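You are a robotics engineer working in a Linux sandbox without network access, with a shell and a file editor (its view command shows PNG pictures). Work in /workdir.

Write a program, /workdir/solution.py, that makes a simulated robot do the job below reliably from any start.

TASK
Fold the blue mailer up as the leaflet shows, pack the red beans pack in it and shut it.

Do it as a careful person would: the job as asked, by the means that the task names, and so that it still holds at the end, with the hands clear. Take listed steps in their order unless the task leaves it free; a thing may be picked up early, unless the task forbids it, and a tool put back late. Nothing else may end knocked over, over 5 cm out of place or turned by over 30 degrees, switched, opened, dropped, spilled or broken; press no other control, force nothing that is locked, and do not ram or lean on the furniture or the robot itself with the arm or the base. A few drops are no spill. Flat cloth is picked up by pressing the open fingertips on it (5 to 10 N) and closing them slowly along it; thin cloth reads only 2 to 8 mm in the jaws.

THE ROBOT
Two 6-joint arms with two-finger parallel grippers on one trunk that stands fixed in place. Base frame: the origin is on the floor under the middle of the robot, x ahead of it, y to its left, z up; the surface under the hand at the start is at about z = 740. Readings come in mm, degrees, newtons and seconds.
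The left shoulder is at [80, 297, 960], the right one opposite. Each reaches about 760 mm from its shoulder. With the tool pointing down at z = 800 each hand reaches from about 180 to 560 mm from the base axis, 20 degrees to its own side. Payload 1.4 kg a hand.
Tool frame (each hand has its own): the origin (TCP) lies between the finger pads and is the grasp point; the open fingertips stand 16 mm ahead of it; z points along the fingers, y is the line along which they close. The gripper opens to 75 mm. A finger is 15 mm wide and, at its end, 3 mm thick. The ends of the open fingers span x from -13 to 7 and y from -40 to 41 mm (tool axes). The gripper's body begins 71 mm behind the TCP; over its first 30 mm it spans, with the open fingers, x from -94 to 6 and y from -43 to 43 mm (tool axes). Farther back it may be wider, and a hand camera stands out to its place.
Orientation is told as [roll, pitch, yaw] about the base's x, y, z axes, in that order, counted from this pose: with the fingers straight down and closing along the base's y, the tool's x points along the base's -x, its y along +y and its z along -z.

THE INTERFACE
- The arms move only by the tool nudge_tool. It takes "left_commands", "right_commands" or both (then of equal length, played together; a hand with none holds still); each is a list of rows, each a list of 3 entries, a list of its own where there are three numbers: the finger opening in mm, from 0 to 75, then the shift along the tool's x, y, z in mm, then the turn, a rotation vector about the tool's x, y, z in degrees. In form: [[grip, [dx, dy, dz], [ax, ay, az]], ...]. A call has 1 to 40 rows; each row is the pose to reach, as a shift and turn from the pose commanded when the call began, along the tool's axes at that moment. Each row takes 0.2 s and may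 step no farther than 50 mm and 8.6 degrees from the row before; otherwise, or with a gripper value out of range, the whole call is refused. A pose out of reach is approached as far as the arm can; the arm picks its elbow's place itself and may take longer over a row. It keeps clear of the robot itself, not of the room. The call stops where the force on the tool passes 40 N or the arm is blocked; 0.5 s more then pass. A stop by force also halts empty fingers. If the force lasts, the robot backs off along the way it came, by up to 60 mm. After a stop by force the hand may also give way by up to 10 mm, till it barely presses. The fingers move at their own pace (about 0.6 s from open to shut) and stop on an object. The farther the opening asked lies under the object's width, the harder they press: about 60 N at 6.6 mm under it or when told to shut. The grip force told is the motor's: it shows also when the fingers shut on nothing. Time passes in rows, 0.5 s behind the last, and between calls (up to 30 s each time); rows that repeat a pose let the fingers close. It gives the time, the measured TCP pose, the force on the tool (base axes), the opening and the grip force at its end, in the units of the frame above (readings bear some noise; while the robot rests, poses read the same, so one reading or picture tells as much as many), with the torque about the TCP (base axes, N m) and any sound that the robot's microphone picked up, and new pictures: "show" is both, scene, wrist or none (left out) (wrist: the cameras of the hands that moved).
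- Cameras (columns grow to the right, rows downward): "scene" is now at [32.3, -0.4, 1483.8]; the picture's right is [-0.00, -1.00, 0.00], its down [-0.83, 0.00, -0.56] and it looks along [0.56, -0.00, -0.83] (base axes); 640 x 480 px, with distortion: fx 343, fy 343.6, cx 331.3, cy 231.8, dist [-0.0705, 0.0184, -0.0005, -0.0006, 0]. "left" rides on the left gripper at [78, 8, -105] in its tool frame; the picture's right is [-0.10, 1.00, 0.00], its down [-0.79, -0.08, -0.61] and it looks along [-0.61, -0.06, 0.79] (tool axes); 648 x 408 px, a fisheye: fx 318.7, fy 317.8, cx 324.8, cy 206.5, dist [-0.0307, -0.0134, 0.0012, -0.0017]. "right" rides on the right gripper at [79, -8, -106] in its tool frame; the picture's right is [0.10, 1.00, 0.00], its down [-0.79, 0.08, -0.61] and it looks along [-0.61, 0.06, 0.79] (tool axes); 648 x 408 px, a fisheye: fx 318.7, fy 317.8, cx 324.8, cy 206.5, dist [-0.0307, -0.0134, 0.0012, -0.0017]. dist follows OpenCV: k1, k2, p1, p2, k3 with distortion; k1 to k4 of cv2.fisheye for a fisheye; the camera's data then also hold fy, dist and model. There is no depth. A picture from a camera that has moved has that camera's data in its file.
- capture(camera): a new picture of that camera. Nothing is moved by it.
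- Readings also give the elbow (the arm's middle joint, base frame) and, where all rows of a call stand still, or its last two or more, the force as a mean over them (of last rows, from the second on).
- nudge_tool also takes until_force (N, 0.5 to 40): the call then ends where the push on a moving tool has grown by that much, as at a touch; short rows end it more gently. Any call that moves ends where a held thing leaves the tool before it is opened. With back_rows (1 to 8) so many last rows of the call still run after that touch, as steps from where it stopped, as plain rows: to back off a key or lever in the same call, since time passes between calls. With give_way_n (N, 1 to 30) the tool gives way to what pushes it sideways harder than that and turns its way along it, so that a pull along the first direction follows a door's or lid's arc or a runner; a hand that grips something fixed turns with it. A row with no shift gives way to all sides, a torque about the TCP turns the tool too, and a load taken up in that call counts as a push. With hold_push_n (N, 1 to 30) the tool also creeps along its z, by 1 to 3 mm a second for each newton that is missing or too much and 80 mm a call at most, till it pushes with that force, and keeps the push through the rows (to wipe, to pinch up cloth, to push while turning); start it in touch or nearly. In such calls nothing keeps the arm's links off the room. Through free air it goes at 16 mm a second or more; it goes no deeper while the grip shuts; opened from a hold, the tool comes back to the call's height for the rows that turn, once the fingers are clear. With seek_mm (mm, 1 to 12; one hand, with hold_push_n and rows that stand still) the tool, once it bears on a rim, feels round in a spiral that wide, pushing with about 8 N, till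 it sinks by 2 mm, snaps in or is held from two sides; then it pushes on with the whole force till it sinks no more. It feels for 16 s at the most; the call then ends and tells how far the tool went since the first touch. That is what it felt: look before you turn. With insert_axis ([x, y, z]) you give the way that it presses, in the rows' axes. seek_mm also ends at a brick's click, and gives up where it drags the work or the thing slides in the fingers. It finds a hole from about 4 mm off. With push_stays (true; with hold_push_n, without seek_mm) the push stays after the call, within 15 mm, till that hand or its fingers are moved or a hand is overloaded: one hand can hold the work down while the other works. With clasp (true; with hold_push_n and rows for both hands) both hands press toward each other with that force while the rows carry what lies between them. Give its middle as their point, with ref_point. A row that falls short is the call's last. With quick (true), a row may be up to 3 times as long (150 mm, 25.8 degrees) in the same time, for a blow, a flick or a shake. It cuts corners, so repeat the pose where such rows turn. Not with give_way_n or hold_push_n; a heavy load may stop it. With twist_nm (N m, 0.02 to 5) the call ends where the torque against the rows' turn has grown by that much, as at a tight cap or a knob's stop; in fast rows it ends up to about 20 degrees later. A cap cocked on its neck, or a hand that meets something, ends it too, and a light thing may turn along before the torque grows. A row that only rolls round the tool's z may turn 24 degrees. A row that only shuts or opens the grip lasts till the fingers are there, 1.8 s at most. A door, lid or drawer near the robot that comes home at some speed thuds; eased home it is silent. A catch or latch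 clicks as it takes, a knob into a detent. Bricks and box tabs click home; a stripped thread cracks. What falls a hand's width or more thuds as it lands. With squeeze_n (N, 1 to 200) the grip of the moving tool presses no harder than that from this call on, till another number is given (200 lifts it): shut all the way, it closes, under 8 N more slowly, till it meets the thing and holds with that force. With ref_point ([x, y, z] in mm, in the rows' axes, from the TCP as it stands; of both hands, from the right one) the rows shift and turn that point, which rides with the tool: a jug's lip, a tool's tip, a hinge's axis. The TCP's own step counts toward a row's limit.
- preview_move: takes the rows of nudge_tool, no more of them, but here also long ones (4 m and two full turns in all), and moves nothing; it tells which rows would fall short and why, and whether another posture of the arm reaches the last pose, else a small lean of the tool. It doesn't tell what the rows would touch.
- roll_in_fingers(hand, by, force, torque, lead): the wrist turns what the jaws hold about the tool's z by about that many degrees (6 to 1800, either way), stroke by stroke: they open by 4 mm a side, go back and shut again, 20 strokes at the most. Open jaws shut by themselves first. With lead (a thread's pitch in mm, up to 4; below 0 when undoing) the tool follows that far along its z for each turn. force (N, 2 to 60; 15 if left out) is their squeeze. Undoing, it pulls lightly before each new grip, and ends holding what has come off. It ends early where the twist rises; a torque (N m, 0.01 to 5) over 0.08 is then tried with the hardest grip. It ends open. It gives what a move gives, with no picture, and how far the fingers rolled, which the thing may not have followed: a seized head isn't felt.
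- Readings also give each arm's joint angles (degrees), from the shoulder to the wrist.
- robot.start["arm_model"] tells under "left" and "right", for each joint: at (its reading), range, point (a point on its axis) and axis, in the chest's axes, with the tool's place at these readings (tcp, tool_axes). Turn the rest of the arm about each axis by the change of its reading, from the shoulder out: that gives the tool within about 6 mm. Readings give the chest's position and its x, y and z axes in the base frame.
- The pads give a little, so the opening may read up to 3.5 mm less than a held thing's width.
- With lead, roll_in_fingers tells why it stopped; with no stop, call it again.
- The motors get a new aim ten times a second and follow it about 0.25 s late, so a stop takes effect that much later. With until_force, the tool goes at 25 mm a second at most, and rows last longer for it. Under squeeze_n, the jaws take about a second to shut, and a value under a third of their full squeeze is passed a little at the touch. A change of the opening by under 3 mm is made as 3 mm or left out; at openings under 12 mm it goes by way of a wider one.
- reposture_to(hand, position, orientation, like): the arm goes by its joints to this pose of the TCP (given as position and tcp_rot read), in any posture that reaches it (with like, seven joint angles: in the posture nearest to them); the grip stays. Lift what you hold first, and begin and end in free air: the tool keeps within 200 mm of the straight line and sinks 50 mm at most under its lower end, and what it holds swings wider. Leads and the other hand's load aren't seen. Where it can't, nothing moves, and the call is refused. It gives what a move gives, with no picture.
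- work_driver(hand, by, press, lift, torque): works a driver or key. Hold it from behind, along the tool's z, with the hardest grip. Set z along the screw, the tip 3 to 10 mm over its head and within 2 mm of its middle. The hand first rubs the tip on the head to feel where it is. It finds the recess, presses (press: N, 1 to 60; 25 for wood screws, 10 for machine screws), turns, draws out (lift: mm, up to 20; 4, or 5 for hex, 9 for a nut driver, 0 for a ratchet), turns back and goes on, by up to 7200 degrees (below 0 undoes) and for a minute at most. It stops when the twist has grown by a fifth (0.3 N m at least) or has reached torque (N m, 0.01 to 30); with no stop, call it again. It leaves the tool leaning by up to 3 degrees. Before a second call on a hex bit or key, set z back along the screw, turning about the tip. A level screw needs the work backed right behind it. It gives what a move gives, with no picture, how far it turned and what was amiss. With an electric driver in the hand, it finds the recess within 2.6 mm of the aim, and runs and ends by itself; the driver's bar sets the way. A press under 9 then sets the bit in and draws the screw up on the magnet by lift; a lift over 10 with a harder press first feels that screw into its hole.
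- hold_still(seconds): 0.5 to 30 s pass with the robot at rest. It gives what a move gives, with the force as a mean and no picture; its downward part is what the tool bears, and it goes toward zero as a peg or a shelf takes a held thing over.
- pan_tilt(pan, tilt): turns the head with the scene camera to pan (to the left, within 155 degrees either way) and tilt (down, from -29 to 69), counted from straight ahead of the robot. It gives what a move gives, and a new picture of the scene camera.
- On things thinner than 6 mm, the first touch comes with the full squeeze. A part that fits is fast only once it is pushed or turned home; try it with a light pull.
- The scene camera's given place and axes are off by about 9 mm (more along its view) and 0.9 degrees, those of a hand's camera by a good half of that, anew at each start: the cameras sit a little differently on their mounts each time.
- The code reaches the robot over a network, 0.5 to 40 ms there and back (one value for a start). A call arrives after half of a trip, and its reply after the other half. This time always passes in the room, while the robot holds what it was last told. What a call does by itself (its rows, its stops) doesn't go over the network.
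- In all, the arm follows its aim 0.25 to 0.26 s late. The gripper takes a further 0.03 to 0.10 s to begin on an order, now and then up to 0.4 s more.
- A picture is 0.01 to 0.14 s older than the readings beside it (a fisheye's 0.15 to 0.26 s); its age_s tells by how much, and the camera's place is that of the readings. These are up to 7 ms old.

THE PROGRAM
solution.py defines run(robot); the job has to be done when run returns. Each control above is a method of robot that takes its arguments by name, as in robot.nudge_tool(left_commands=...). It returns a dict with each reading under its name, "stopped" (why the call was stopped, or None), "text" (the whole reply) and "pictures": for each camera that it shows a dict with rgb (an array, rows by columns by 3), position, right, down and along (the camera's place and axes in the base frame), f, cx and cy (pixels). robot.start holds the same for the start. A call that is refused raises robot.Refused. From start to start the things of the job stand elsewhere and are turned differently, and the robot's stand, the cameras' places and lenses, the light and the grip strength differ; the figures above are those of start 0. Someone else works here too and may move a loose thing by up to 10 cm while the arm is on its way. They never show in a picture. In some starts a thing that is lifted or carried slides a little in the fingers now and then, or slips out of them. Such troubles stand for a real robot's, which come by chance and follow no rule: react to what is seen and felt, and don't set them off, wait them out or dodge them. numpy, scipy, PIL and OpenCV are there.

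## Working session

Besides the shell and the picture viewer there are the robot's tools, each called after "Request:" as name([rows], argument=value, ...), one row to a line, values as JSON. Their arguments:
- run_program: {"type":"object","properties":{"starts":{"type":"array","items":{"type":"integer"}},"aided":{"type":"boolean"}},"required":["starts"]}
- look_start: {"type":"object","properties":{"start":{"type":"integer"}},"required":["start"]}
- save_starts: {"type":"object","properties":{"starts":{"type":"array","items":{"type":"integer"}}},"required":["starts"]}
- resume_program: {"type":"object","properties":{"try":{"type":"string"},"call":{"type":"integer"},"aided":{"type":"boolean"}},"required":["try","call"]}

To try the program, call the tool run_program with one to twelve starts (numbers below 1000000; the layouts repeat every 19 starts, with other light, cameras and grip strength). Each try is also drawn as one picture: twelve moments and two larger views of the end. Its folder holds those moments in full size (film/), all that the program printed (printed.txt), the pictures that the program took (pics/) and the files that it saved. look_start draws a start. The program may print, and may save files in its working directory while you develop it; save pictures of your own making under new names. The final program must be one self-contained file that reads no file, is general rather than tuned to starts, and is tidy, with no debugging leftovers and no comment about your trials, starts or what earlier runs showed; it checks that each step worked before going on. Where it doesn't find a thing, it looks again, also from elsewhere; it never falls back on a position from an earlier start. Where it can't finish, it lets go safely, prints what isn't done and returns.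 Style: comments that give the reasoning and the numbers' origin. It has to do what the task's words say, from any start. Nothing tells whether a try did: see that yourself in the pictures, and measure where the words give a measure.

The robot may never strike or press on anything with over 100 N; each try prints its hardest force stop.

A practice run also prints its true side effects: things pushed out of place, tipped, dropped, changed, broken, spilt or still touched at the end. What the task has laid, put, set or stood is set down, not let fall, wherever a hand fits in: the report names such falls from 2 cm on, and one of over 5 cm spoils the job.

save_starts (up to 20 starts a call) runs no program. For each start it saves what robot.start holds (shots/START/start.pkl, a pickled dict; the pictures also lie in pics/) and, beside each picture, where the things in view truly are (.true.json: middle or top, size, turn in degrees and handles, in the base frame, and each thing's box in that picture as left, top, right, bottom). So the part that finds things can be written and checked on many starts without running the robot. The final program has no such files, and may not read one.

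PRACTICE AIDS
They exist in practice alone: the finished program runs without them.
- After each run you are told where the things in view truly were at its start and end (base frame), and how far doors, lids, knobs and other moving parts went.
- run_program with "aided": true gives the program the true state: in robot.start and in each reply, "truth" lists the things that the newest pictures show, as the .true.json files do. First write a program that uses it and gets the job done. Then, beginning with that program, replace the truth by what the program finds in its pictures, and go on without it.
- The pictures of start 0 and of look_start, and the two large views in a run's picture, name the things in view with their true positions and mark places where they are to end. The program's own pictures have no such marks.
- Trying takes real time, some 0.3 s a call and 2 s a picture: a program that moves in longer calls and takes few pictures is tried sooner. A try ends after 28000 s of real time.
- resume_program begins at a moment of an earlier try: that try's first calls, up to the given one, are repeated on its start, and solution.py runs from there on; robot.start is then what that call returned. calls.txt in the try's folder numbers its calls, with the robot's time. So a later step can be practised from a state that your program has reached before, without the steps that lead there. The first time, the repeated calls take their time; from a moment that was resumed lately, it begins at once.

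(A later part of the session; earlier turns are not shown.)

```bash
cd /workdir/dev && ls && wc -l src/* x2.py && cat mk2.py && cat x2.py
```

```text
aid.py
all0.png
all1.png
avg.npy
base0.py
bot.py
bot2.py
bot3.py
box.py
cal18.pkl
cal2.py
caldata.pkl
capfit.py
caps.pkl
caps.py
dry.py
dry2.py
e1.py
e10.py
e11.py
e12.py
e13.py
e14.py
e15.py
e16.py
e17.py
e18.py
e19.py
e2.py
e20.py
e21.py
e22.py
e23.py
e24.py
e25.py
e26.py
e27.py
e28.py
e3.py
e4.py
e5.py
e6.py
e7.py
e8.py
e9.py
g.pkl
geo.py
handpic.py
hooks.py
kin.py
lay.py
lays.txt
leaf.png
lg.py
mk.py
mk.sh
mk2.py
new.py
ops.py
ops2.py
ops3.py
ops4.py
ops4_ok.py
opt.py
over.py
p.sh
pics.py
plan.py
poses.py
recal.py
src
t.py
touch.py
tr.sh
util.py
v.png
vis.py
x1.py
x2.py
x3.py
x4.py
  216 src/p1_geometry.py
  288 src/p2_vision.py
   46 src/p3_pack.py
  161 src/p4_arms.py
  262 src/p5_job.py
  183 src/p6_walls.py
  166 src/p7_sides.py
   91 src/p8_lid.py
   36 x2.py
 1449 total
import sys, pickle, glob
# mk2.py exp.py [run call]
res = None
if len(sys.argv) > 2:
    L = pickle.load(open(glob.glob('/workdir/runs/%03d_start%s/log.pkl' % (int(sys.argv[2].split('_')[0]), sys.argv[2].split('_')[1]))[0], 'rb')); d = [x for x in L if x['n'] == int(sys.argv[3])][-1]
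    res = pickle.dumps((d['n'], d['state']))
src = ''.join(open(f).read() for f in sorted(glob.glob('/workdir/dev/src/p[0-9]*.py')))
if sys.argv[1] != 'final': src += '_run = globals().get("run")\n' + open('/workdir/dev/hooks.py').read() + open('/workdir/dev/' + sys.argv[1]).read() + '\nRESUME = %r\n' % res
compile(src, 's', 'exec'); open('/workdir/solution.py', 'w').write(src)
def go_home(job):
    job.move({h: job.lift_off(h, 100 if job.arms.way(h)[2].any() else 0) + job.home(h) for h in HANDS}, rest=2, show='both'); job.arms.resync() if 0 else None
def look(job, home=True):
    if home: go_home(job)
    else: job.move({'left': job.home('left')}, rest=2, show='both')
    job.frame = job.D @ lying(*true_place(job.arms.reading)); job.fold.update(TRUTH); say('LOOK', place_of(job.frame)); job.arms.resync() if home else None
def begin(job):
    prepare(job); job.D = job.frame @ inv(lying(*true_place(job.arms.reading))); say('frame', place_of(job.frame), 'true', true_place(job.arms.reading), 'sightings', len(job.calibration.sightings)); go_home(job)
def curls(job, hand): curl(job, hand); look(job)
def walls(job):
    tilt_floor(job); fold_front(job); under_lid(job); look(job, False); hold_flap(job); overbend_back(job); overbend_front(job); look(job)
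def moved(job): shift(job, BOX_PLACE); look(job)
def ears(job, hand):
    job.move({OTHER[hand]: hold_floor(job, OTHER[hand], 'wide' if hand == 'left' else 'narrow')}); fold_back_ear(job, hand); fold_front_ear(job, hand); look(job)
def roll(job, hand):
    job.move({OTHER[hand]: hold_floor(job, OTHER[hand], 'middle')})
    roll_flap(job, hand, 36 if hand == 'left' else 12)
    if hand == 'left': right_back_wall(job, hand); right_front_wall(job, hand)
    look(job)
def side(job, hand):
    job.move({OTHER[hand]: hold_floor(job, OTHER[hand], 'middle')}); stand_flap(job, hand); lock_flap(job, hand); look(job)
def pack(job): load_pack(job); look(job)
def wing(job, hand): fold_wing(job, hand); look(job)
def tuck(job): fold_tuck(job); look(job)
def shut(job): job.move({'left': hold_ridge(job), 'right': [job.at('right', (0, 120, 230), 80, (0, 25), 45)]}); shut_lid(job); look(job)
STEPS = [(begin,), (curls, 'right'), (curls, 'left'), (walls,), (moved,), (ears, 'left'), (ears, 'right'), (roll, 'left'), (side, 'left'), (roll, 'right'), (side, 'right'), (pack,), (wing, 'right'), (wing, 'left'), (tuck,), (shut,)]
def check(job, name, h=''):
    f = lambda k: job.fold.get((h + ' ' + k).strip(), 0)
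    ok = {'curls': lambda: f('inner') > max(7, f('top')), 'walls': lambda: min(f('front'), f('back')) > 78, 'ears': lambda: min(f('front ear'), f('back ear')) > 75,
          'roll': lambda: f('inner') > 70, 'side': lambda: f('top') > 75 and f('outer') > 85, 'wing': lambda: f('wing') > 75, 'tuck': lambda: f('tuck') > 35, 'shut': lambda: f('lid') > 85,
          'pack': lambda: np.linalg.norm(np.array(things(job.arms.reading)['red beans pack']['centre'][:2]) - true_place(job.arms.reading)[:2]) < 15}.get(name, lambda: True)()
    if not ok: raise Trouble('check ' + name + ' ' + h)
def work(robot):
    job = Job(robot)
    for i in range(getattr(job, 'stage', -1) + 1, len(STEPS)):
        job.stage = i; say('==', STEPS[i][0].__name__, *STEPS[i][1:]); STEPS[i][0](job, *STEPS[i][1:]); check(job, STEPS[i][0].__name__, *STEPS[i][1:])
```

```bash
cd /workdir/dev && cat src/p1_geometry.py src/p4_arms.py
```

```text
"""Fold the blue mailer up from its flat blank, put the red pack in it and shut it.

Lengths are in mm, angles in degrees and forces in N. A pose is a 4 x 4 matrix. The mailer's frame has its origin on
the table under the middle of the floor, x toward the lid and z up. A hand's "own" coordinates are those of that frame
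with y counted toward the hand's side, so that one description of a move serves either hand.
"""
import re

import cv2
import numpy as np
from scipy.ndimage import map_coordinates
from scipy.optimize import least_squares
from scipy.spatial.transform import Rotation


class Trouble(Exception):
    """A step didn't go as planned."""


# ------------------------------------------------------------------------------------------------------------ geometry

EYE = np.eye(4)
DOWN = np.diag([-1., 1., -1.])  # the tool's axes with the fingers straight down


def cs(a):
    return np.cos(np.radians(a)), np.sin(np.radians(a))


def rx(a):
    c, s = cs(a)
    return np.array([[1, 0, 0], [0, c, -s], [0, s, c]])


def ry(a):
    c, s = cs(a)
    return np.array([[c, 0, s], [0, 1, 0], [-s, 0, c]])


def rz(a):
    c, s = cs(a)
    return np.array([[c, -s, 0], [s, c, 0], [0, 0, 1]])


def T(R=EYE[:3, :3], p=(0, 0, 0)):
    M = EYE.copy()
    M[:3, :3], M[:3, 3] = R, p
    return M


def inv(M):
    return T(M[:3, :3].T, -M[:3, :3].T @ M[:3, 3])


def app(M, points):
    return np.asarray(points, float) @ M[:3, :3].T + M[:3, 3]


def unit(v):
    return v / (np.linalg.norm(v, axis=-1, keepdims=True) + 1e-9)


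def exp6(v):
    """The pose with the shift v[:3] and the rotation vector v[3:]."""
    return T(Rotation.from_rotvec(v[3:], degrees=True).as_matrix(), v[:3])


def log6(M):
    return np.r_[M[:3, 3], Rotation.from_matrix(M[:3, :3]).as_rotvec(degrees=True)]


def gap(A, B):
    """Distance and angle between two poses."""
    v = log6(inv(A) @ B)
    return np.array([np.linalg.norm(v[:3]), np.linalg.norm(v[3:])])


def between(A, B, share):
    return A @ exp6(share * log6(inv(A) @ B))


def lerp(x, xs, ys):
    return float(np.interp(x, xs, ys))


TABLE = 740.  # height of the table top


def lying(x, y, yaw):
    """The pose of a thing that lies on the table."""
    return T(rz(yaw), (x, y, TABLE))


def place_of(M):
    return np.array([M[0, 3], M[1, 3], np.degrees(np.arctan2(M[1, 0], M[0, 0]))])


# ---------------------------------------------------------------------------------------------------------- kinematics

HANDS = ('left', 'right')
OTHER = {'left': 'right', 'right': 'left'}
SIDE = {'left': 1., 'right': -1.}
# Link lengths and joint ranges, as the robot's arm model gives them.
SHOULDER = np.array([60., 300., 960.])
NECK, UPPER, FORE, CRANK, WRIST, HAND, OFFSET = 20., 264., 245., 60., 73.9, 166.4, 44.
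LOWEST = np.array([-148., -88, 2, -88, 2, -118])
HIGHEST = np.array([173., 118, 175, 88, 178, 118])
TIP = np.array([.5, 0, 16.])  # the middle between the fingertips, in the tool's frame
PALM = np.array([6, 0, -64.])  # the edge of the gripper's body between the fingers


def links(hand, q):
    """The frames of the six joints and of the tool."""
    s = SIDE[hand]
    steps = [T(rz(-s * q[0]), SHOULDER * (1, s, 1)), T(ry(q[1]), (NECK, 0, 0)), T(ry(q[2]), (0, 0, UPPER)),
             T(ry(q[3]), (-CRANK, 0, FORE)), T(rx(-s * (q[4] - 90)), (0, 0, WRIST)), T(rz(-s * q[5])),
             T(p=(OFFSET, 0, HAND))]
    for i in range(1, 7):
        steps[i] = steps[i - 1] @ steps[i]
    return steps


def fk(hand, q):
    return links(hand, q)[-1]


def ik(hand, tool):
    """The joint angles for a pose of the tool, with the elbow up; NaN where the arm is too short."""
    s = SIDE[hand]
    wrist = app(tool, (-OFFSET, 0, -HAND)) - SHOULDER * (1, s, 1)
    yaw = np.degrees(np.arctan2(wrist[1], wrist[0]))
    wrist, axes = rz(-yaw) @ wrist, rz(-yaw) @ tool[:3, :3]
    swing = s * np.degrees(np.arcsin(np.clip(axes[1, 2], -1, 1)))
    pitch = np.degrees(np.arctan2(axes[0, 2], axes[2, 2])) % 360
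    u, v = wrist[0] - NECK - WRIST * cs(pitch)[1], wrist[2] - WRIST * cs(pitch)[0]
    fore = np.hypot(FORE, CRANK)
    cosine = (u * u + v * v - UPPER ** 2 - fore ** 2) / (2 * UPPER * fore)
    if abs(cosine) > 1:
        return np.full(6, np.nan)
    bend = np.arccos(cosine)
    q2 = np.degrees(np.arctan2(u, v) - np.arctan2(fore * np.sin(bend), UPPER + fore * cosine))
    q3 = np.degrees(bend + np.arctan2(CRANK, FORE))
    roll = (ry(pitch) @ rx(-s * swing)).T @ axes
    return np.array([-s * yaw, q2, q3, pitch - q2 - q3, 90 + swing,
                     -s * np.degrees(np.arctan2(roll[1, 0], roll[0, 0]))])


def room(q):
    """Degrees left to the nearest joint limit."""
    return -99. if np.isnan(q).any() else min((q - LOWEST).min(), (HIGHEST - q).min())


def torques(hand, q, point, force):
    """The joint torques (N m) that make a force at a point of the tool."""
    frames, s = links(hand, q), SIDE[hand]
    p = app(frames[-1], point)
    return np.array([sign * np.cross(M[:3, axis], p - M[:3, 3]) @ force / 1000
                     for M, axis, sign in zip(frames, (2, 1, 1, 1, 0, 2), (-s, 1, 1, 1, -s, -s))])


def tool_pose(reading, hand):
    turn = Rotation.from_euler('xyz', reading[hand + '_tcp_rot'], degrees=True).as_matrix()
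    return T(turn @ DOWN, reading[hand + '_position'])


# ---------------------------------------------------------------------------------------------------------- the mailer

CARD = 2.8  # thickness; the creases turn about the card's middle plane
MID = CARD / 2
# Creases of the blank, measured in pictures from above.
WALL_X, LID_X, TUCK_X = 54.1, 116.9, 221.
EAR_Y, WING_Y, OUTER_Y, TOP_Y, INNER_Y, END_Y = 94.8, 86.8, 98.2, 161.2, 168.1, 228.5


def blank_panels():
    """name: (parent, side of the parent that it hangs on, place of the crease, outline in the flat blank)"""
    def whole(half):
        return half + [(x, -y) for x, y in half[::-1]]

    ear = [(57.5, EAR_Y), (114.2, EAR_Y), (112.9, 119.7), (98.7, 144.4), (61.3, 144.4)]
    panels = {
        'floor': (None, None, None, whole([(-WALL_X, OUTER_Y), (WALL_X, OUTER_Y)])),
        'front': ('floor', '-x', -WALL_X,
                  whole([(-WALL_X, EAR_Y), (-116.7, EAR_Y), (-116.7, 11), (-113, 9.5), (-108, 5)])),
        'back': ('floor', '+x', WALL_X, whole([(WALL_X, EAR_Y), (LID_X, EAR_Y)])),
        'lid': ('back', '+x', LID_X, whole([(LID_X, WING_Y), (TUCK_X, WING_Y)])),
        'tuck': ('lid', '+x', TUCK_X, whole([(TUCK_X, 82), (258, 81.8), (267.5, 78.7), (274.2, 71.7), (277.5, 62)]))}
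    for hand, s in SIDE.items():
        for name, parent, y, outline in (
                ('front ear', 'front', EAR_Y, [(-x, y) for x, y in ear]),
                ('back ear', 'back', EAR_Y, ear),
                ('wing', 'lid', WING_Y, [(119.5, WING_Y), (123.7, 101.8), (130.9, 113.2), (141.7, 124.5),
                                         (163.5, 140.2), (195.5, 140.3), (214.6, WING_Y)]),
                ('outer', 'floor', OUTER_Y, [(-55, OUTER_Y), (-55, TOP_Y), (55, TOP_Y), (55, OUTER_Y)]),
                ('top', hand + ' outer', TOP_Y, [(-52, TOP_Y), (-51, INNER_Y), (51, INNER_Y), (52, TOP_Y)]),
                ('inner', hand + ' top', INNER_Y, [(-51, INNER_Y), (-47.9, END_Y), (47.9, END_Y), (51, INNER_Y)])):
            panels[hand + ' ' + name] = (parent, '+y' if s > 0 else '-y', s * y, [(a, s * b) for a, b in outline])
    return panels


PANELS = blank_panels()


def panel_frames(fold):
    """For each panel the pose that takes it from the flat blank to its place at these crease angles."""
    frames = {}
    for name, (parent, side, where, _) in PANELS.items():
        if parent is None:
            frames[name] = EYE
            continue
        a = fold.get(name, 0.) * (1 if side[0] == '+' else -1)
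        R, p = (ry(-a), np.array([where, 0, MID])) if side[1] == 'x' else (rx(a), np.array([0, where, MID]))
        frames[name] = frames[parent] @ T(R, p - R @ p)
    return frames


# ---------------------------------------------------------------------------------------------------------------- arms
# The joints are soft: a hand pushes with a force if it is commanded as far beyond its place as that force bends them.
# So a waypoint is a pose of the fingertips' middle, an opening and the force that the hand is to push with there.

STIFFNESS = np.array([80., 80, 80, 10, 10, 10])  # N m a radian, from how far the joints give under a known push
FRICTION = np.array([.22, .7, .6, .42, .42, .38])  # degrees that each joint stays behind its command, as read
NO_FORCE = np.zeros(3)


class Arm:
    def __init__(self, hand, reading, calibration):
        self.hand, self.calibration = hand, calibration
        self.command = tool_pose(reading, hand)  # what the robot counts its rows from
        self.command_known = True
        self.direction = np.zeros(6)  # the way each joint last moved, which tells how its friction holds it
        self.contact = TIP  # the point of the tool where forces act
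        self.way = (self.tips(reading), min(reading[hand + '_opening'], 75.), NO_FORCE)

    def tips(self, reading):
        """Where the fingertips truly are."""
        return self.calibration.tool(self.hand, ik(self.hand, tool_pose(reading, self.hand))) @ T(p=TIP)

    def joints(self, tips):
        return ik(self.hand, T(p=-self.calibration.shoulders[self.hand]) @ tips @ T(p=-TIP))

    def bent(self, way):
        """The joint commands that make a waypoint's pose and force, but for friction."""
        q = self.joints(way[0])
        bend = np.degrees(torques(self.hand, q, self.contact, way[2]) / STIFFNESS)
        return q - self.calibration.joints[self.hand] + bend

    def room(self, way):
        return min(room(self.bent(way)), room(self.joints(way[0])))

    def step_to(self, way):
        """The tool pose to command for the next waypoint."""
        self.direction = np.clip(self.direction + (self.joints(way[0]) - self.joints(self.way[0])) / .15, -1, 1)
        self.way = way
        return fk(self.hand, self.bent(way) + FRICTION * self.direction)


def blend(a, b, share):
    return between(a[0], b[0], share), a[1] + (b[1] - a[1]) * share, a[2] + (b[2] - a[2]) * share


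def raised(way, height):
    return T(p=(0, 0, height)) @ way[0], way[1], way[2]


def forceless(way):
    return way[0], way[1], NO_FORCE


def opened(way, opening):
    return way[0], opening, way[2]


class Arms:
    """Both arms, moved by waypoints."""

    ROW = np.array([49., 8.4])  # the longest step of a row

    def __init__(self, robot, calibration):
        self.robot, self.reading, self.clicks = robot, robot.start, 0
        self.arm = {hand: Arm(hand, self.reading, calibration) for hand in HANDS}

    def call(self, name, **arguments):
        try:
            reply = getattr(self.robot, name)(**arguments)
        except self.robot.Refused as refusal:
            raise Trouble(f'{name} was refused: {refusal}')
        self.reading = {**self.reading, 'stopped': None, 'pictures': {}, **reply}
        self.clicks += str(reply.get('heard')).count('click')
        return self.reading

    def shots(self):
        """The pictures that came with the last reply."""
        return [Shot(camera, picture, self.reading) for camera, picture in self.reading['pictures'].items()]

    def capture(self, camera):
        return Shot(camera, self.call('capture', camera=camera)['pictures'][camera], self.reading)

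    def wait(self, seconds):
        self.call('hold_still', seconds=seconds)

    def way(self, hand):
        return self.arm[hand].way

    def tips(self, hand):
        return self.arm[hand].tips(self.reading)

    def lag(self, hand):
        """From the fingertips to their waypoint."""
        return (self.way(hand)[0] - self.tips(hand))[:3, 3]

    def opening(self, hand):
        return self.reading[hand + '_opening']

    def jaws(self, hand, opening, squeeze=200):
        """Open or shut a hand where it is, and wait for the fingers. Gives the opening that they come to."""
        self.move({hand: [opened(self.way(hand), opening)]}, rest=2 if squeeze == 200 else 5, squeeze_n=squeeze)
        return self.opening(hand)

    def resync(self):
        """After a stop the robot counts from a pose that it doesn't tell. Name one anew, in free air."""
        for hand, arm in self.arm.items():
            if not arm.command_known:
                turn = Rotation.from_matrix(arm.command[:3, :3] @ DOWN).as_euler('xyz', degrees=True)
                self.call('reposture_to', hand=hand, position=arm.command[:3, 3].tolist(), orientation=turn.tolist())
                arm.command_known = True

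    def move(self, ways, step=35., rest=0, **options):
        """Take the hands through their lists of waypoints, in step, and stay for rest rows at the last ones."""
        longest = max(map(len, ways.values()))
        ways = {hand: [self.way(hand)] + w + w[-1:] * (longest - len(w)) for hand, w in ways.items()}
        path = []
        for i in range(longest):
            # At most step mm, 7 degrees and 4 N a row, so that the soft joints keep up.
            count = int(max(max(*gap(w[i][0], w[i + 1][0]) / (step, 7), np.linalg.norm(w[i + 1][2] - w[i][2]) / 4)
                            for w in ways.values())) + 1
            path += [{hand: blend(w[i], w[i + 1], k / count) for hand, w in ways.items()} for k in range(1, count + 1)]
        for hand in ways:
            if min(self.arm[hand].room(point[hand]) for point in path) < 1.5:
                raise Trouble(f"the {hand} hand can't reach")
        rows = [{hand: (self.arm[hand].step_to(way), way[1]) for hand, way in point.items()} for point in path]
        self.play(rows + rows[-1:] * rest, options)

    def play(self, rows, options):
        """Send rows, each a tool pose and an opening by hand, in as few calls as will do."""
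        for _ in range(20):
            short, last = [], {hand: self.arm[hand].command for hand in rows[0]}
            for row in rows:
                count = int(max((gap(last[hand], row[hand][0]) / self.ROW).max() for hand in row)) + 1
                short += [{hand: (between(last[hand], pose, k / count), opening)
                           for hand, (pose, opening) in row.items()} for k in range(1, count + 1)]
                last = {hand: pose for hand, (pose, _) in row.items()}
            sent, rows = short[:40], short[40:]
            arguments = {k: v for k, v in options.items() if k != 'show' or not rows}
            for hand in last:
                steps = [log6(inv(self.arm[hand].command) @ row[hand][0]) for row in sent]
                arguments[hand + '_commands'] = [[min(float(row[hand][1]), 75.), v[:3].tolist(), v[3:].tolist()]
                                                 for row, v in zip(sent, steps)]
            reply = self.call('nudge_tool', **arguments)
            for hand in last:
                self.arm[hand].command = sent[-1][hand][0]
            why = reply['stopped'] or ('a row fell short' if 'short by' in reply['text'] else None)
            if why:
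                held = {hand: (arm.command, arm.way[1]) for hand, arm in self.arm.items()}
                for hand, arm in self.arm.items():
                    arm.command, arm.command_known = tool_pose(reply, hand), False
                if 'left the tool' not in why:
                    for arm in self.arm.values():
                        arm.way = (arm.tips(reply), arm.way[1], NO_FORCE)
                    raise Trouble(why)
                # Card that gives way between the jaws counts as lost. Go on; the steps check their grips themselves.
                rows = [{**held, **row} for row in short[max(int(re.search(r'row (\d+)', why)[1]) - 1, 0):]]
            if not rows:
                return
        raise Trouble('the move is stopped again and again')
```

```bash
cd /workdir/dev && cat src/p2_vision.py src/p3_pack.py
```

```text
# -------------------------------------------------------------------------------------------------------------- vision

def inside(outline, points):
    """Which points lie in a polygon (even-odd rule)."""
    a = np.array(outline, float)
    b = np.roll(a, -1, 0)
    x, y = points[:, :1], points[:, 1:2]
    crossing = a[:, 0] + (y - a[:, 1]) * (b[:, 0] - a[:, 0]) / (b[:, 1] - a[:, 1] + 1e-9)
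    return (((a[:, 1] > y) != (b[:, 1] > y)) & (x < crossing)).sum(1) % 2 == 1


def edge_samples(spacing=5.):
    """Points along every panel's border in the flat blank: their panel, place and outward direction."""
    rows = []
    for i, (_, _, _, outline) in enumerate(PANELS.values()):
        corners = np.array(outline, float)
        for a, b in zip(corners, np.roll(corners, -1, 0)):
            out = unit(b - a)[::-1] * (1, -1)
            out *= -1 if inside(outline, ((a + b) / 2 + .3 * out)[None])[0] else 1
            count = int((np.linalg.norm(b - a) - 2) / spacing + .5)
            rows += [(i, *(a + (b - a) * (k + .5) / count), MID, *out, 0) for k in range(count)]
    rows = np.array(rows)
    return rows[:, 0].astype(int), rows[:, 1:4], rows[:, 4:]


EDGE_PANEL, EDGE_POINT, EDGE_OUT = edge_samples()


def card_hit(frames, origin, directions):
    """How far rays go till they meet a face of the card (inf where they pass it by)."""
    nearest = np.full(len(directions), np.inf)
    for M, (_, _, _, outline) in zip(frames, PANELS.values()):
        o, d = app(inv(M), origin), directions @ M[:3, :3]
        for z in (0, CARD):
            t = (z - o[2]) / (d[:, 2] + 1e-9)
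            nearest = np.where((t > 0) & inside(outline, o + t[:, None] * d), np.minimum(nearest, t), nearest)
    return nearest


class Shot:
    """A picture, with its lens, its camera's place as told and the colour images that the searches run on."""

    def __init__(self, camera, picture, reading):
        self.camera = camera
        self.focal, self.centre = np.array([picture['f'], picture['fy']]), np.array([picture['cx'], picture['cy']])
        self.dist, self.fisheye = np.array(picture['dist'], float), picture['model'] == 'fisheye'
        u, _, v = np.linalg.svd(np.c_[picture['right'], picture['down'], picture['along']])
        self.told = T(u @ v, picture['position'])
        if camera in HANDS:
            tool = tool_pose(reading, camera)
            self.joints, self.mount = ik(camera, tool), inv(tool) @ self.told
            self.opening = reading[camera + '_opening']
        self.rgb = cv2.GaussianBlur(picture['rgb'].astype(np.float32), (0, 0), .7)
        self.red, _, blue = cv2.split(self.rgb)
        self.cool = blue - self.red  # high on the card, low on wood
        self.blueness = self.cool / (blue + self.red + 25)  # the same, whatever the light

    def project(self, points):
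        """Pixels of points that are given in the camera's frame."""
        k, xy = self.dist, points[..., :2]
        if self.fisheye:
            r = np.linalg.norm(xy, axis=-1, keepdims=True) + 1e-9
            t = np.arctan2(r, points[..., 2:])
            t2 = np.minimum(t * t, 2.2)
            xy = xy * t / r * (1 + t2 * (k[0] + t2 * (k[1] + t2 * (k[2] + t2 * k[3]))))
        else:
            xy = xy / np.maximum(points[..., 2:], 1.)
            r2 = np.minimum((xy * xy).sum(-1, keepdims=True), 3.)
            skew = k[[3, 2]]
            xy = xy * (1 + r2 * (k[0] + r2 * (k[1] + r2 * k[4])) + 2 * (xy @ skew)[..., None]) + r2 * skew
        return self.centre + self.focal * xy

    @staticmethod
    def read(image, pixels):
        return map_coordinates(image, [pixels[..., 1], pixels[..., 0]], order=1, cval=0.)

    def from_above(self, image, camera, height, xs, ys):
        """An image resampled on a level grid in the base frame."""
        x, y = np.meshgrid(xs, ys, indexing='ij')
        pixels = self.project(app(inv(camera), np.stack([x, y, 0 * x + height], -1))).astype(np.float32)
        return cv2.remap(image.astype(np.float32), pixels[..., 0], pixels[..., 1], cv2.INTER_LINEAR)

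    def find_outline(self, pixels, normals, reach):
        """Search along the normals for steps from the card to something light. Gives the offsets and which hold."""
        steps = np.arange(-reach - 3, reach + 3.1, .5)
        line = pixels[:, None] + steps[:, None] * normals[:, None]
        blueness, cool, red = (self.read(image, line) for image in (self.blueness, self.cool, self.red))
        # The black fingers aren't blue either, but they are as dark in red as the card is.
        fits = (blueness[:, :-12] > .15) & (blueness[:, 12:] < .07) & (red[:, 12:] > np.maximum(red[:, :-12] + 35, 80))
        drop = (cool[:, 4:-8] - cool[:, 8:-4]) * fits
        return peaks(drop, cool[:, 5:-7] - cool[:, 7:-5], steps[6:-6], 10)


def peaks(strength, sharp, steps, least):
    """For each row the offset of its strongest (and of equal ones the nearest) peak, and whether it is strong."""
    best = np.argmax(strength * (1 - .3 * abs(steps) / steps[-1]), 1)
    near = np.clip(best[:, None] + np.arange(-4, 5), 0, len(steps) - 1)
    weight = np.maximum(np.take_along_axis(sharp, near, 1), 0) ** 2 + 1e-9
    return (weight * steps[near]).sum(1) / weight.sum(1), strength[np.arange(len(best)), best] > least


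def outline_points(shot, camera, fold):
    """The edge samples on the mailer's outline as a camera (pose in the mailer's frame) sees it: their panels,
    places in the flat blank, pixels and outward normals in the picture."""
    frames = np.array(list(panel_frames(fold).values()))
    M, eye = frames[EDGE_PANEL], camera[:3, 3]
    out, face = np.einsum('nij,nj->ni', M[:, :3, :3], EDGE_OUT), M[:, :3, 2]
    middle = np.einsum('nij,nj->ni', M[:, :3, :3], EDGE_POINT) + M[:, :3, 3]
    sight, along = unit(eye - middle), np.cross(out, face)
    # The blue ends at the near face's edge; where the dark cut shows too, it ends about in the middle of that.
    lift = np.sign((sight * face).sum(1)) * np.where((sight * out).sum(1) > 0, 0, MID)
    points = middle + lift[:, None] * face
    away = unit(np.cross(sight, along))
    away *= np.sign((away * out).sum(1))[:, None]
    span = np.linalg.norm(eye - middle, axis=1)[:, None] / shot.focal[0]  # mm for a pixel
    keep = abs((sight * along).sum(1)) < .95
    for beside in (2.5 + span, 2.5 + 3.5 * span):
        keep[keep] = np.isinf(card_hit(frames, eye, unit(points + beside * away - eye)[keep]))
    pixels, ahead, outside = (shot.project(app(inv(camera), points[keep] + d)) for d in (0, along[keep], away[keep]))
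    normals = unit(ahead - pixels)[:, ::-1] * (1, -1)
    normals *= np.sign(((outside - pixels) * normals).sum(1))[:, None]
    return EDGE_PANEL[keep], EDGE_POINT[keep] + lift[keep, None] * (0, 0, 1), pixels, normals


def robust_step(misfit, size, scale, prior):
    """One reweighted Gauss-Newton step from zero for misfit(x), whose outliers beyond scale count little."""
    e = misfit(np.zeros(size))
    J = np.stack([(misfit(.01 * d) - e) / .01 for d in np.eye(size)], 1)
    weight = 1 / (1 + (e / scale) ** 2)
    information = J.T @ (J * weight[:, None])
    return -np.linalg.solve(information + prior, J.T @ (weight * e)), information, e


def aim_camera(shot, camera, span):
    """Turn a camera (pose in the flat blank's frame) by up to span degrees till the outline lies on the picture's."""
    card = cv2.GaussianBlur((shot.blueness > .2).astype(np.float32), (0, 0), 3)
    table = cv2.GaussianBlur(((shot.blueness < .05) & (shot.red > 80)).astype(np.float32), (0, 0), 3)
    turns = np.arange(-span, span + .1)
    grid = np.stack(np.meshgrid(turns, turns), -1).reshape(-1, 2)
    shifts = np.radians(grid[:, None]) * shot.focal
    _, points, _, normals = outline_points(shot, camera, {})
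    found = []
    for roll in turns[::2]:
        rolled = camera @ T(rz(roll))
        pixels = shot.project(app(inv(rolled), points[::2])) + shifts
        score = (shot.read(card, pixels - 6 * normals[::2]) * shot.read(table, pixels + 6 * normals[::2])).sum(1)
        u, v = grid[score.argmax()]
        found.append((score.max(), rolled @ exp6(np.array([0, 0, 0, v, -u, 0]))))
    return max(found, key=lambda f: f[0])[1]


def locate_camera(shot, camera, reaches):
    """Fit a camera's pose in the flat blank's frame to the outline. Gives it with its covariance, or None."""
    for reach in reaches:
        _, points, pixels, normals = outline_points(shot, camera, {})
        offsets, found = shot.find_outline(pixels, normals, reach)
        if found.sum() < 40:
            return None
        points, pixels, normals, offsets = points[found], pixels[found], normals[found], offsets[found]
        for _ in range(4):
            step, information, e = robust_step(
                lambda x: ((shot.project(app(inv(camera @ exp6(x)), points)) - pixels) * normals).sum(1) - offsets,
                6, reach / 4, 1e-3 * np.eye(6))
            camera = camera @ exp6(step)
    if (abs(e) < 1).sum() < max(40, .7 * len(e)):
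        return None
    # Neighbouring samples share their errors, so each counts as a whole pixel uncertain.
    return camera, np.linalg.inv(information + 1e-3 * np.eye(6))


def match_shape(evidence, outlines, turns, cell):
    """The place (row, column, turn) where a flat shape covers the most evidence, and the share that it covers."""
    half = int(max(np.hypot(*np.transpose(o)).max() for o in outlines) / cell) + 2
    padded = cv2.copyMakeBorder(evidence, half, half, half, half, cv2.BORDER_CONSTANT, value=0)
    best = (-np.inf, None)
    for turn in turns:
        shape = np.zeros((2 * half + 1, 2 * half + 1), np.float32)
        for outline in outlines:
            corners = (np.array(outline) @ rz(turn)[:2, :2].T / cell + half)[:, ::-1]
            cv2.fillPoly(shape, [np.round(corners * 8).astype(np.int32)], 1., shift=3)
        _, score, _, (column, row) = cv2.minMaxLoc(cv2.matchTemplate(padded, shape / shape.sum(), cv2.TM_CCORR))
        best = max(best, (score, (row, column, turn)))
    return best[1], best[0]


def find_blank(shot, camera):
    """The flat blank's rough pose from one picture, or None."""
    cell = 5.
    xs, ys = np.arange(50, 850, cell), np.arange(-400, 700, cell)
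    # Blue speaks for the blank and light things against it; the black hands may hide it, so they count for nothing.
    evidence = np.where(shot.blueness > .2, 1., np.where(shot.red > 90, -1., 0.))
    (row, column, turn), share = match_shape(shot.from_above(evidence, camera, TABLE + CARD, xs, ys),
                                             [p[3] for p in PANELS.values()], range(-180, 180, 3), cell)
    return lying(xs[row], ys[column], turn) if share > .45 else None


FINGER_END = np.array([5.5, 2, 15.5])  # the corner of a fingertip that stands out in its camera's picture


def find_fingertips(shot):
    """Where the two open fingers end in their hand's picture: the points in the tool's frame and their pixels."""
    found = []
    for side in (1, -1):
        point = (FINGER_END + (0, shot.opening / 2, 0)) * (1, side, 1)
        corner = np.round(shot.project(app(inv(shot.mount), point))) - 40
        steps = np.arange(0, 80, .25)
        light = shot.read(shot.rgb.max(2), corner + np.stack(np.meshgrid(steps, steps), -1))
        black = np.percentile(light[-20:], 5)
        level = black + 25
        for _ in range(2):  # the second time halfway between the finger and what lies behind its end
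            _, labels = cv2.connectedComponents((light < level).astype(np.uint8))
            finger = labels == np.bincount(labels[-1], minlength=2)[1:].argmax() + 1
            rows, columns = np.nonzero(finger)
            if len(rows) == 0 or rows[0] < 20:
                break
            column = columns[rows < rows[0] + 12].mean()
            level = (black + np.median(light[rows[0] - 20:rows[0] - 10, int(column)])) / 2
        else:
            if level > black + 22 and 12 < finger[rows[0] + 20].sum() < 48:  # clear against it, and as slim as it is
                found.append((point, corner + np.array([column, rows[0]]) / 4))
    return found


class Calibration:
    """The joints' zero errors, the shoulders' shifts and the cameras' mounting errors, fitted to all sightings of
    the flat blank."""

    # Expected sizes of the errors, from the robot's description.
    JOINT_ERROR, SHOULDER_ERROR = np.array([1., 1, 1.5, 2.5, 2.5, 2.5]), np.full(3, 15.)
    MOUNT_ERROR = {'left': np.repeat([3., .35], 3), 'right': np.repeat([3., .35], 3), 'scene': np.array([5, 5, 12, .6, .6, .6])}
    TIP_ERROR, WORKING = 3., np.array([20, 30, 110, 40, 90, 0.])  # the fingertips' error in a working posture
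    SCATTER = np.repeat([.7, .15], 3)  # what these errors don't explain of a camera's pose: play, sag and blur

    def __init__(self):
        self.joints = {hand: np.zeros(6) for hand in HANDS}
        self.shoulders = {hand: np.zeros(3) for hand in HANDS}
        self.mounts = {camera: np.zeros(6) for camera in self.MOUNT_ERROR}
        self.places = []  # the blank's x, y and yaw, each time that it lay elsewhere
        self.sightings, self.fingertips = [], []

    def tool(self, hand, joints):
        """Where a hand truly is at these readings of its joints."""
        return T(p=self.shoulders[hand]) @ fk(hand, joints + self.joints[hand])

    def camera(self, shot):
        """Where a picture's camera truly was, in the base frame."""
        name = shot.camera
        mount = self.tool(name, shot.joints) @ shot.mount if name in HANDS else shot.told
        return mount @ exp6(self.mounts[name])

    def blank(self):
        return lying(*self.places[-1])

    def add(self, shot):
        """Take in a picture of the blank at its latest place. Tells whether the outline was found in it."""
        camera = inv(self.blank()) @ self.camera(shot)
        known = sum(s[0].camera == shot.camera for s in self.sightings) >= 3
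        if shot.camera in HANDS:
            self.fingertips += [(shot, *tip) for tip in find_fingertips(shot)]
            found = locate_camera(shot, aim_camera(shot, camera, 3 if known else 8), (20, 10, 5, 3, 2))
        else:
            found = locate_camera(shot, camera, (8, 4, 2, 2))
        if found is None:
            return False
        camera, covariance = found
        covariance = covariance + np.diag(self.SCATTER ** 2)
        self.sightings.append((shot, len(self.places) - 1, inv(camera), np.linalg.cholesky(np.linalg.inv(covariance)).T))
        self.solve()
        return True

    def solve(self):
        parts = [*self.joints.values(), *self.shoulders.values(), *self.mounts.values(), *self.places]
        sizes = np.concatenate([self.JOINT_ERROR] * 2 + [self.SHOULDER_ERROR] * 2 + list(self.MOUNT_ERROR.values()))
        start = np.concatenate(parts)

        def misfit(x):
            for part, values in zip(parts, np.split(x, np.cumsum([len(p) for p in parts]))):
                part[:] = values
            seen = [weights @ log6(back @ inv(lying(*self.places[i])) @ self.camera(shot))
                    for shot, i, back, weights in self.sightings]
            seen += [shot.project(app(inv(shot.mount @ exp6(self.mounts[shot.camera])), point)) - pixel
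                     for shot, point, pixel in self.fingertips]
            seen += [(self.tool(hand, self.WORKING) - fk(hand, self.WORKING))[:3, 3] / self.TIP_ERROR for hand in HANDS]
            return np.concatenate(seen + [x[:len(sizes)] / sizes, (x - start)[len(sizes):] / 100])

        misfit(least_squares(misfit, start, loss='soft_l1', f_scale=2., max_nfev=12).x)


PACK = np.array([145., 56., 36.])  # length, width, height


def red_outlines(shot):
    """For each red patch the pixels along its rim that border on something light, and its area."""
    red, green, blue = cv2.split(shot.rgb)
    redness = red + blue - 2 * green  # nil or less on wood and on white
    pink = (np.median(green) > 235) & (red > 235) & (green < 222) & (redness > -25)  # red in an overexposed picture
    mask = (((redness > 15) | pink) & (red > blue + 25)).astype(np.uint8)
    mask = cv2.morphologyEx(mask, cv2.MORPH_CLOSE, np.ones((5, 5), np.uint8))
    dark = cv2.dilate((shot.rgb.max(2) < 60).astype(np.uint8) & (1 - mask), np.ones((7, 7), np.uint8))
    for contour in cv2.findContours(mask, cv2.RETR_EXTERNAL, cv2.CHAIN_APPROX_NONE)[0]:
        hull = cv2.convexHull(contour)  # the white label may break through the red rim
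        if cv2.contourArea(hull) > 300:
            rim = np.array([p for p in contour[:, 0] if cv2.pointPolygonTest(hull, p.astype(float), True) < 1.5
                            and not dark[p[1], p[0]]], float)
            if len(rim) > 40:
                yield rim[::len(rim) // 80 + 1], cv2.contourArea(hull)


def find_pack(shot, camera):
    """The pose of the pack on the table (x along it) and its size as it lies, or None."""
    def misfit(place, size, rim):
        corners = np.array([(x, y, z) for x in (-.5, .5) for y in (-.5, .5) for z in (0, 1)]) * size
        pixels = shot.project(app(inv(camera) @ lying(*place), corners))
        hull = pixels[cv2.convexHull(pixels.astype(np.float32), returnPoints=False)[:, 0]]
        out = unit(np.roll(hull, -1, 0) - hull)[:, ::-1] * (1, -1)
        return ((rim[:, None] - hull) * out).sum(2).max(1) + .2, cv2.contourArea(hull.astype(np.float32))

    found = []
    xs, ys = np.arange(100, 800, 4.), np.arange(-550, 450, 4.)
    grid = np.stack(np.meshgrid(xs, ys, TABLE + 20), -1).reshape(-1, 3)
    seen = shot.project(app(inv(camera), grid))
    for rim, area in red_outlines(shot):
        x, y, _ = grid[np.linalg.norm(seen - (rim.min(0) + rim.max(0)) / 2, axis=1).argmin()]
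        for size in (PACK, PACK[[0, 2, 1]]):  # flat, or on its narrow side after a fall
            for yaw in (0, 45, 90, 135):
                fit = least_squares(lambda p: misfit(p, size, rim)[0], (x, y, yaw), loss='soft_l1', max_nfev=25)
                e, expected = misfit(fit.x, size, rim)
                if .7 < area / expected < 1.2 and 100 < fit.x[0] < 800 and abs(fit.x[1]) < 550:
                    cost = abs(e).mean() + abs(np.log(area / expected)) + .3 * (size[2] > size[1])
                    found.append((cost, lying(*fit.x), size))
    best = min(found, key=lambda f: f[0], default=(np.inf,))
    return best[1:] if best[0] < 2.5 else None
```

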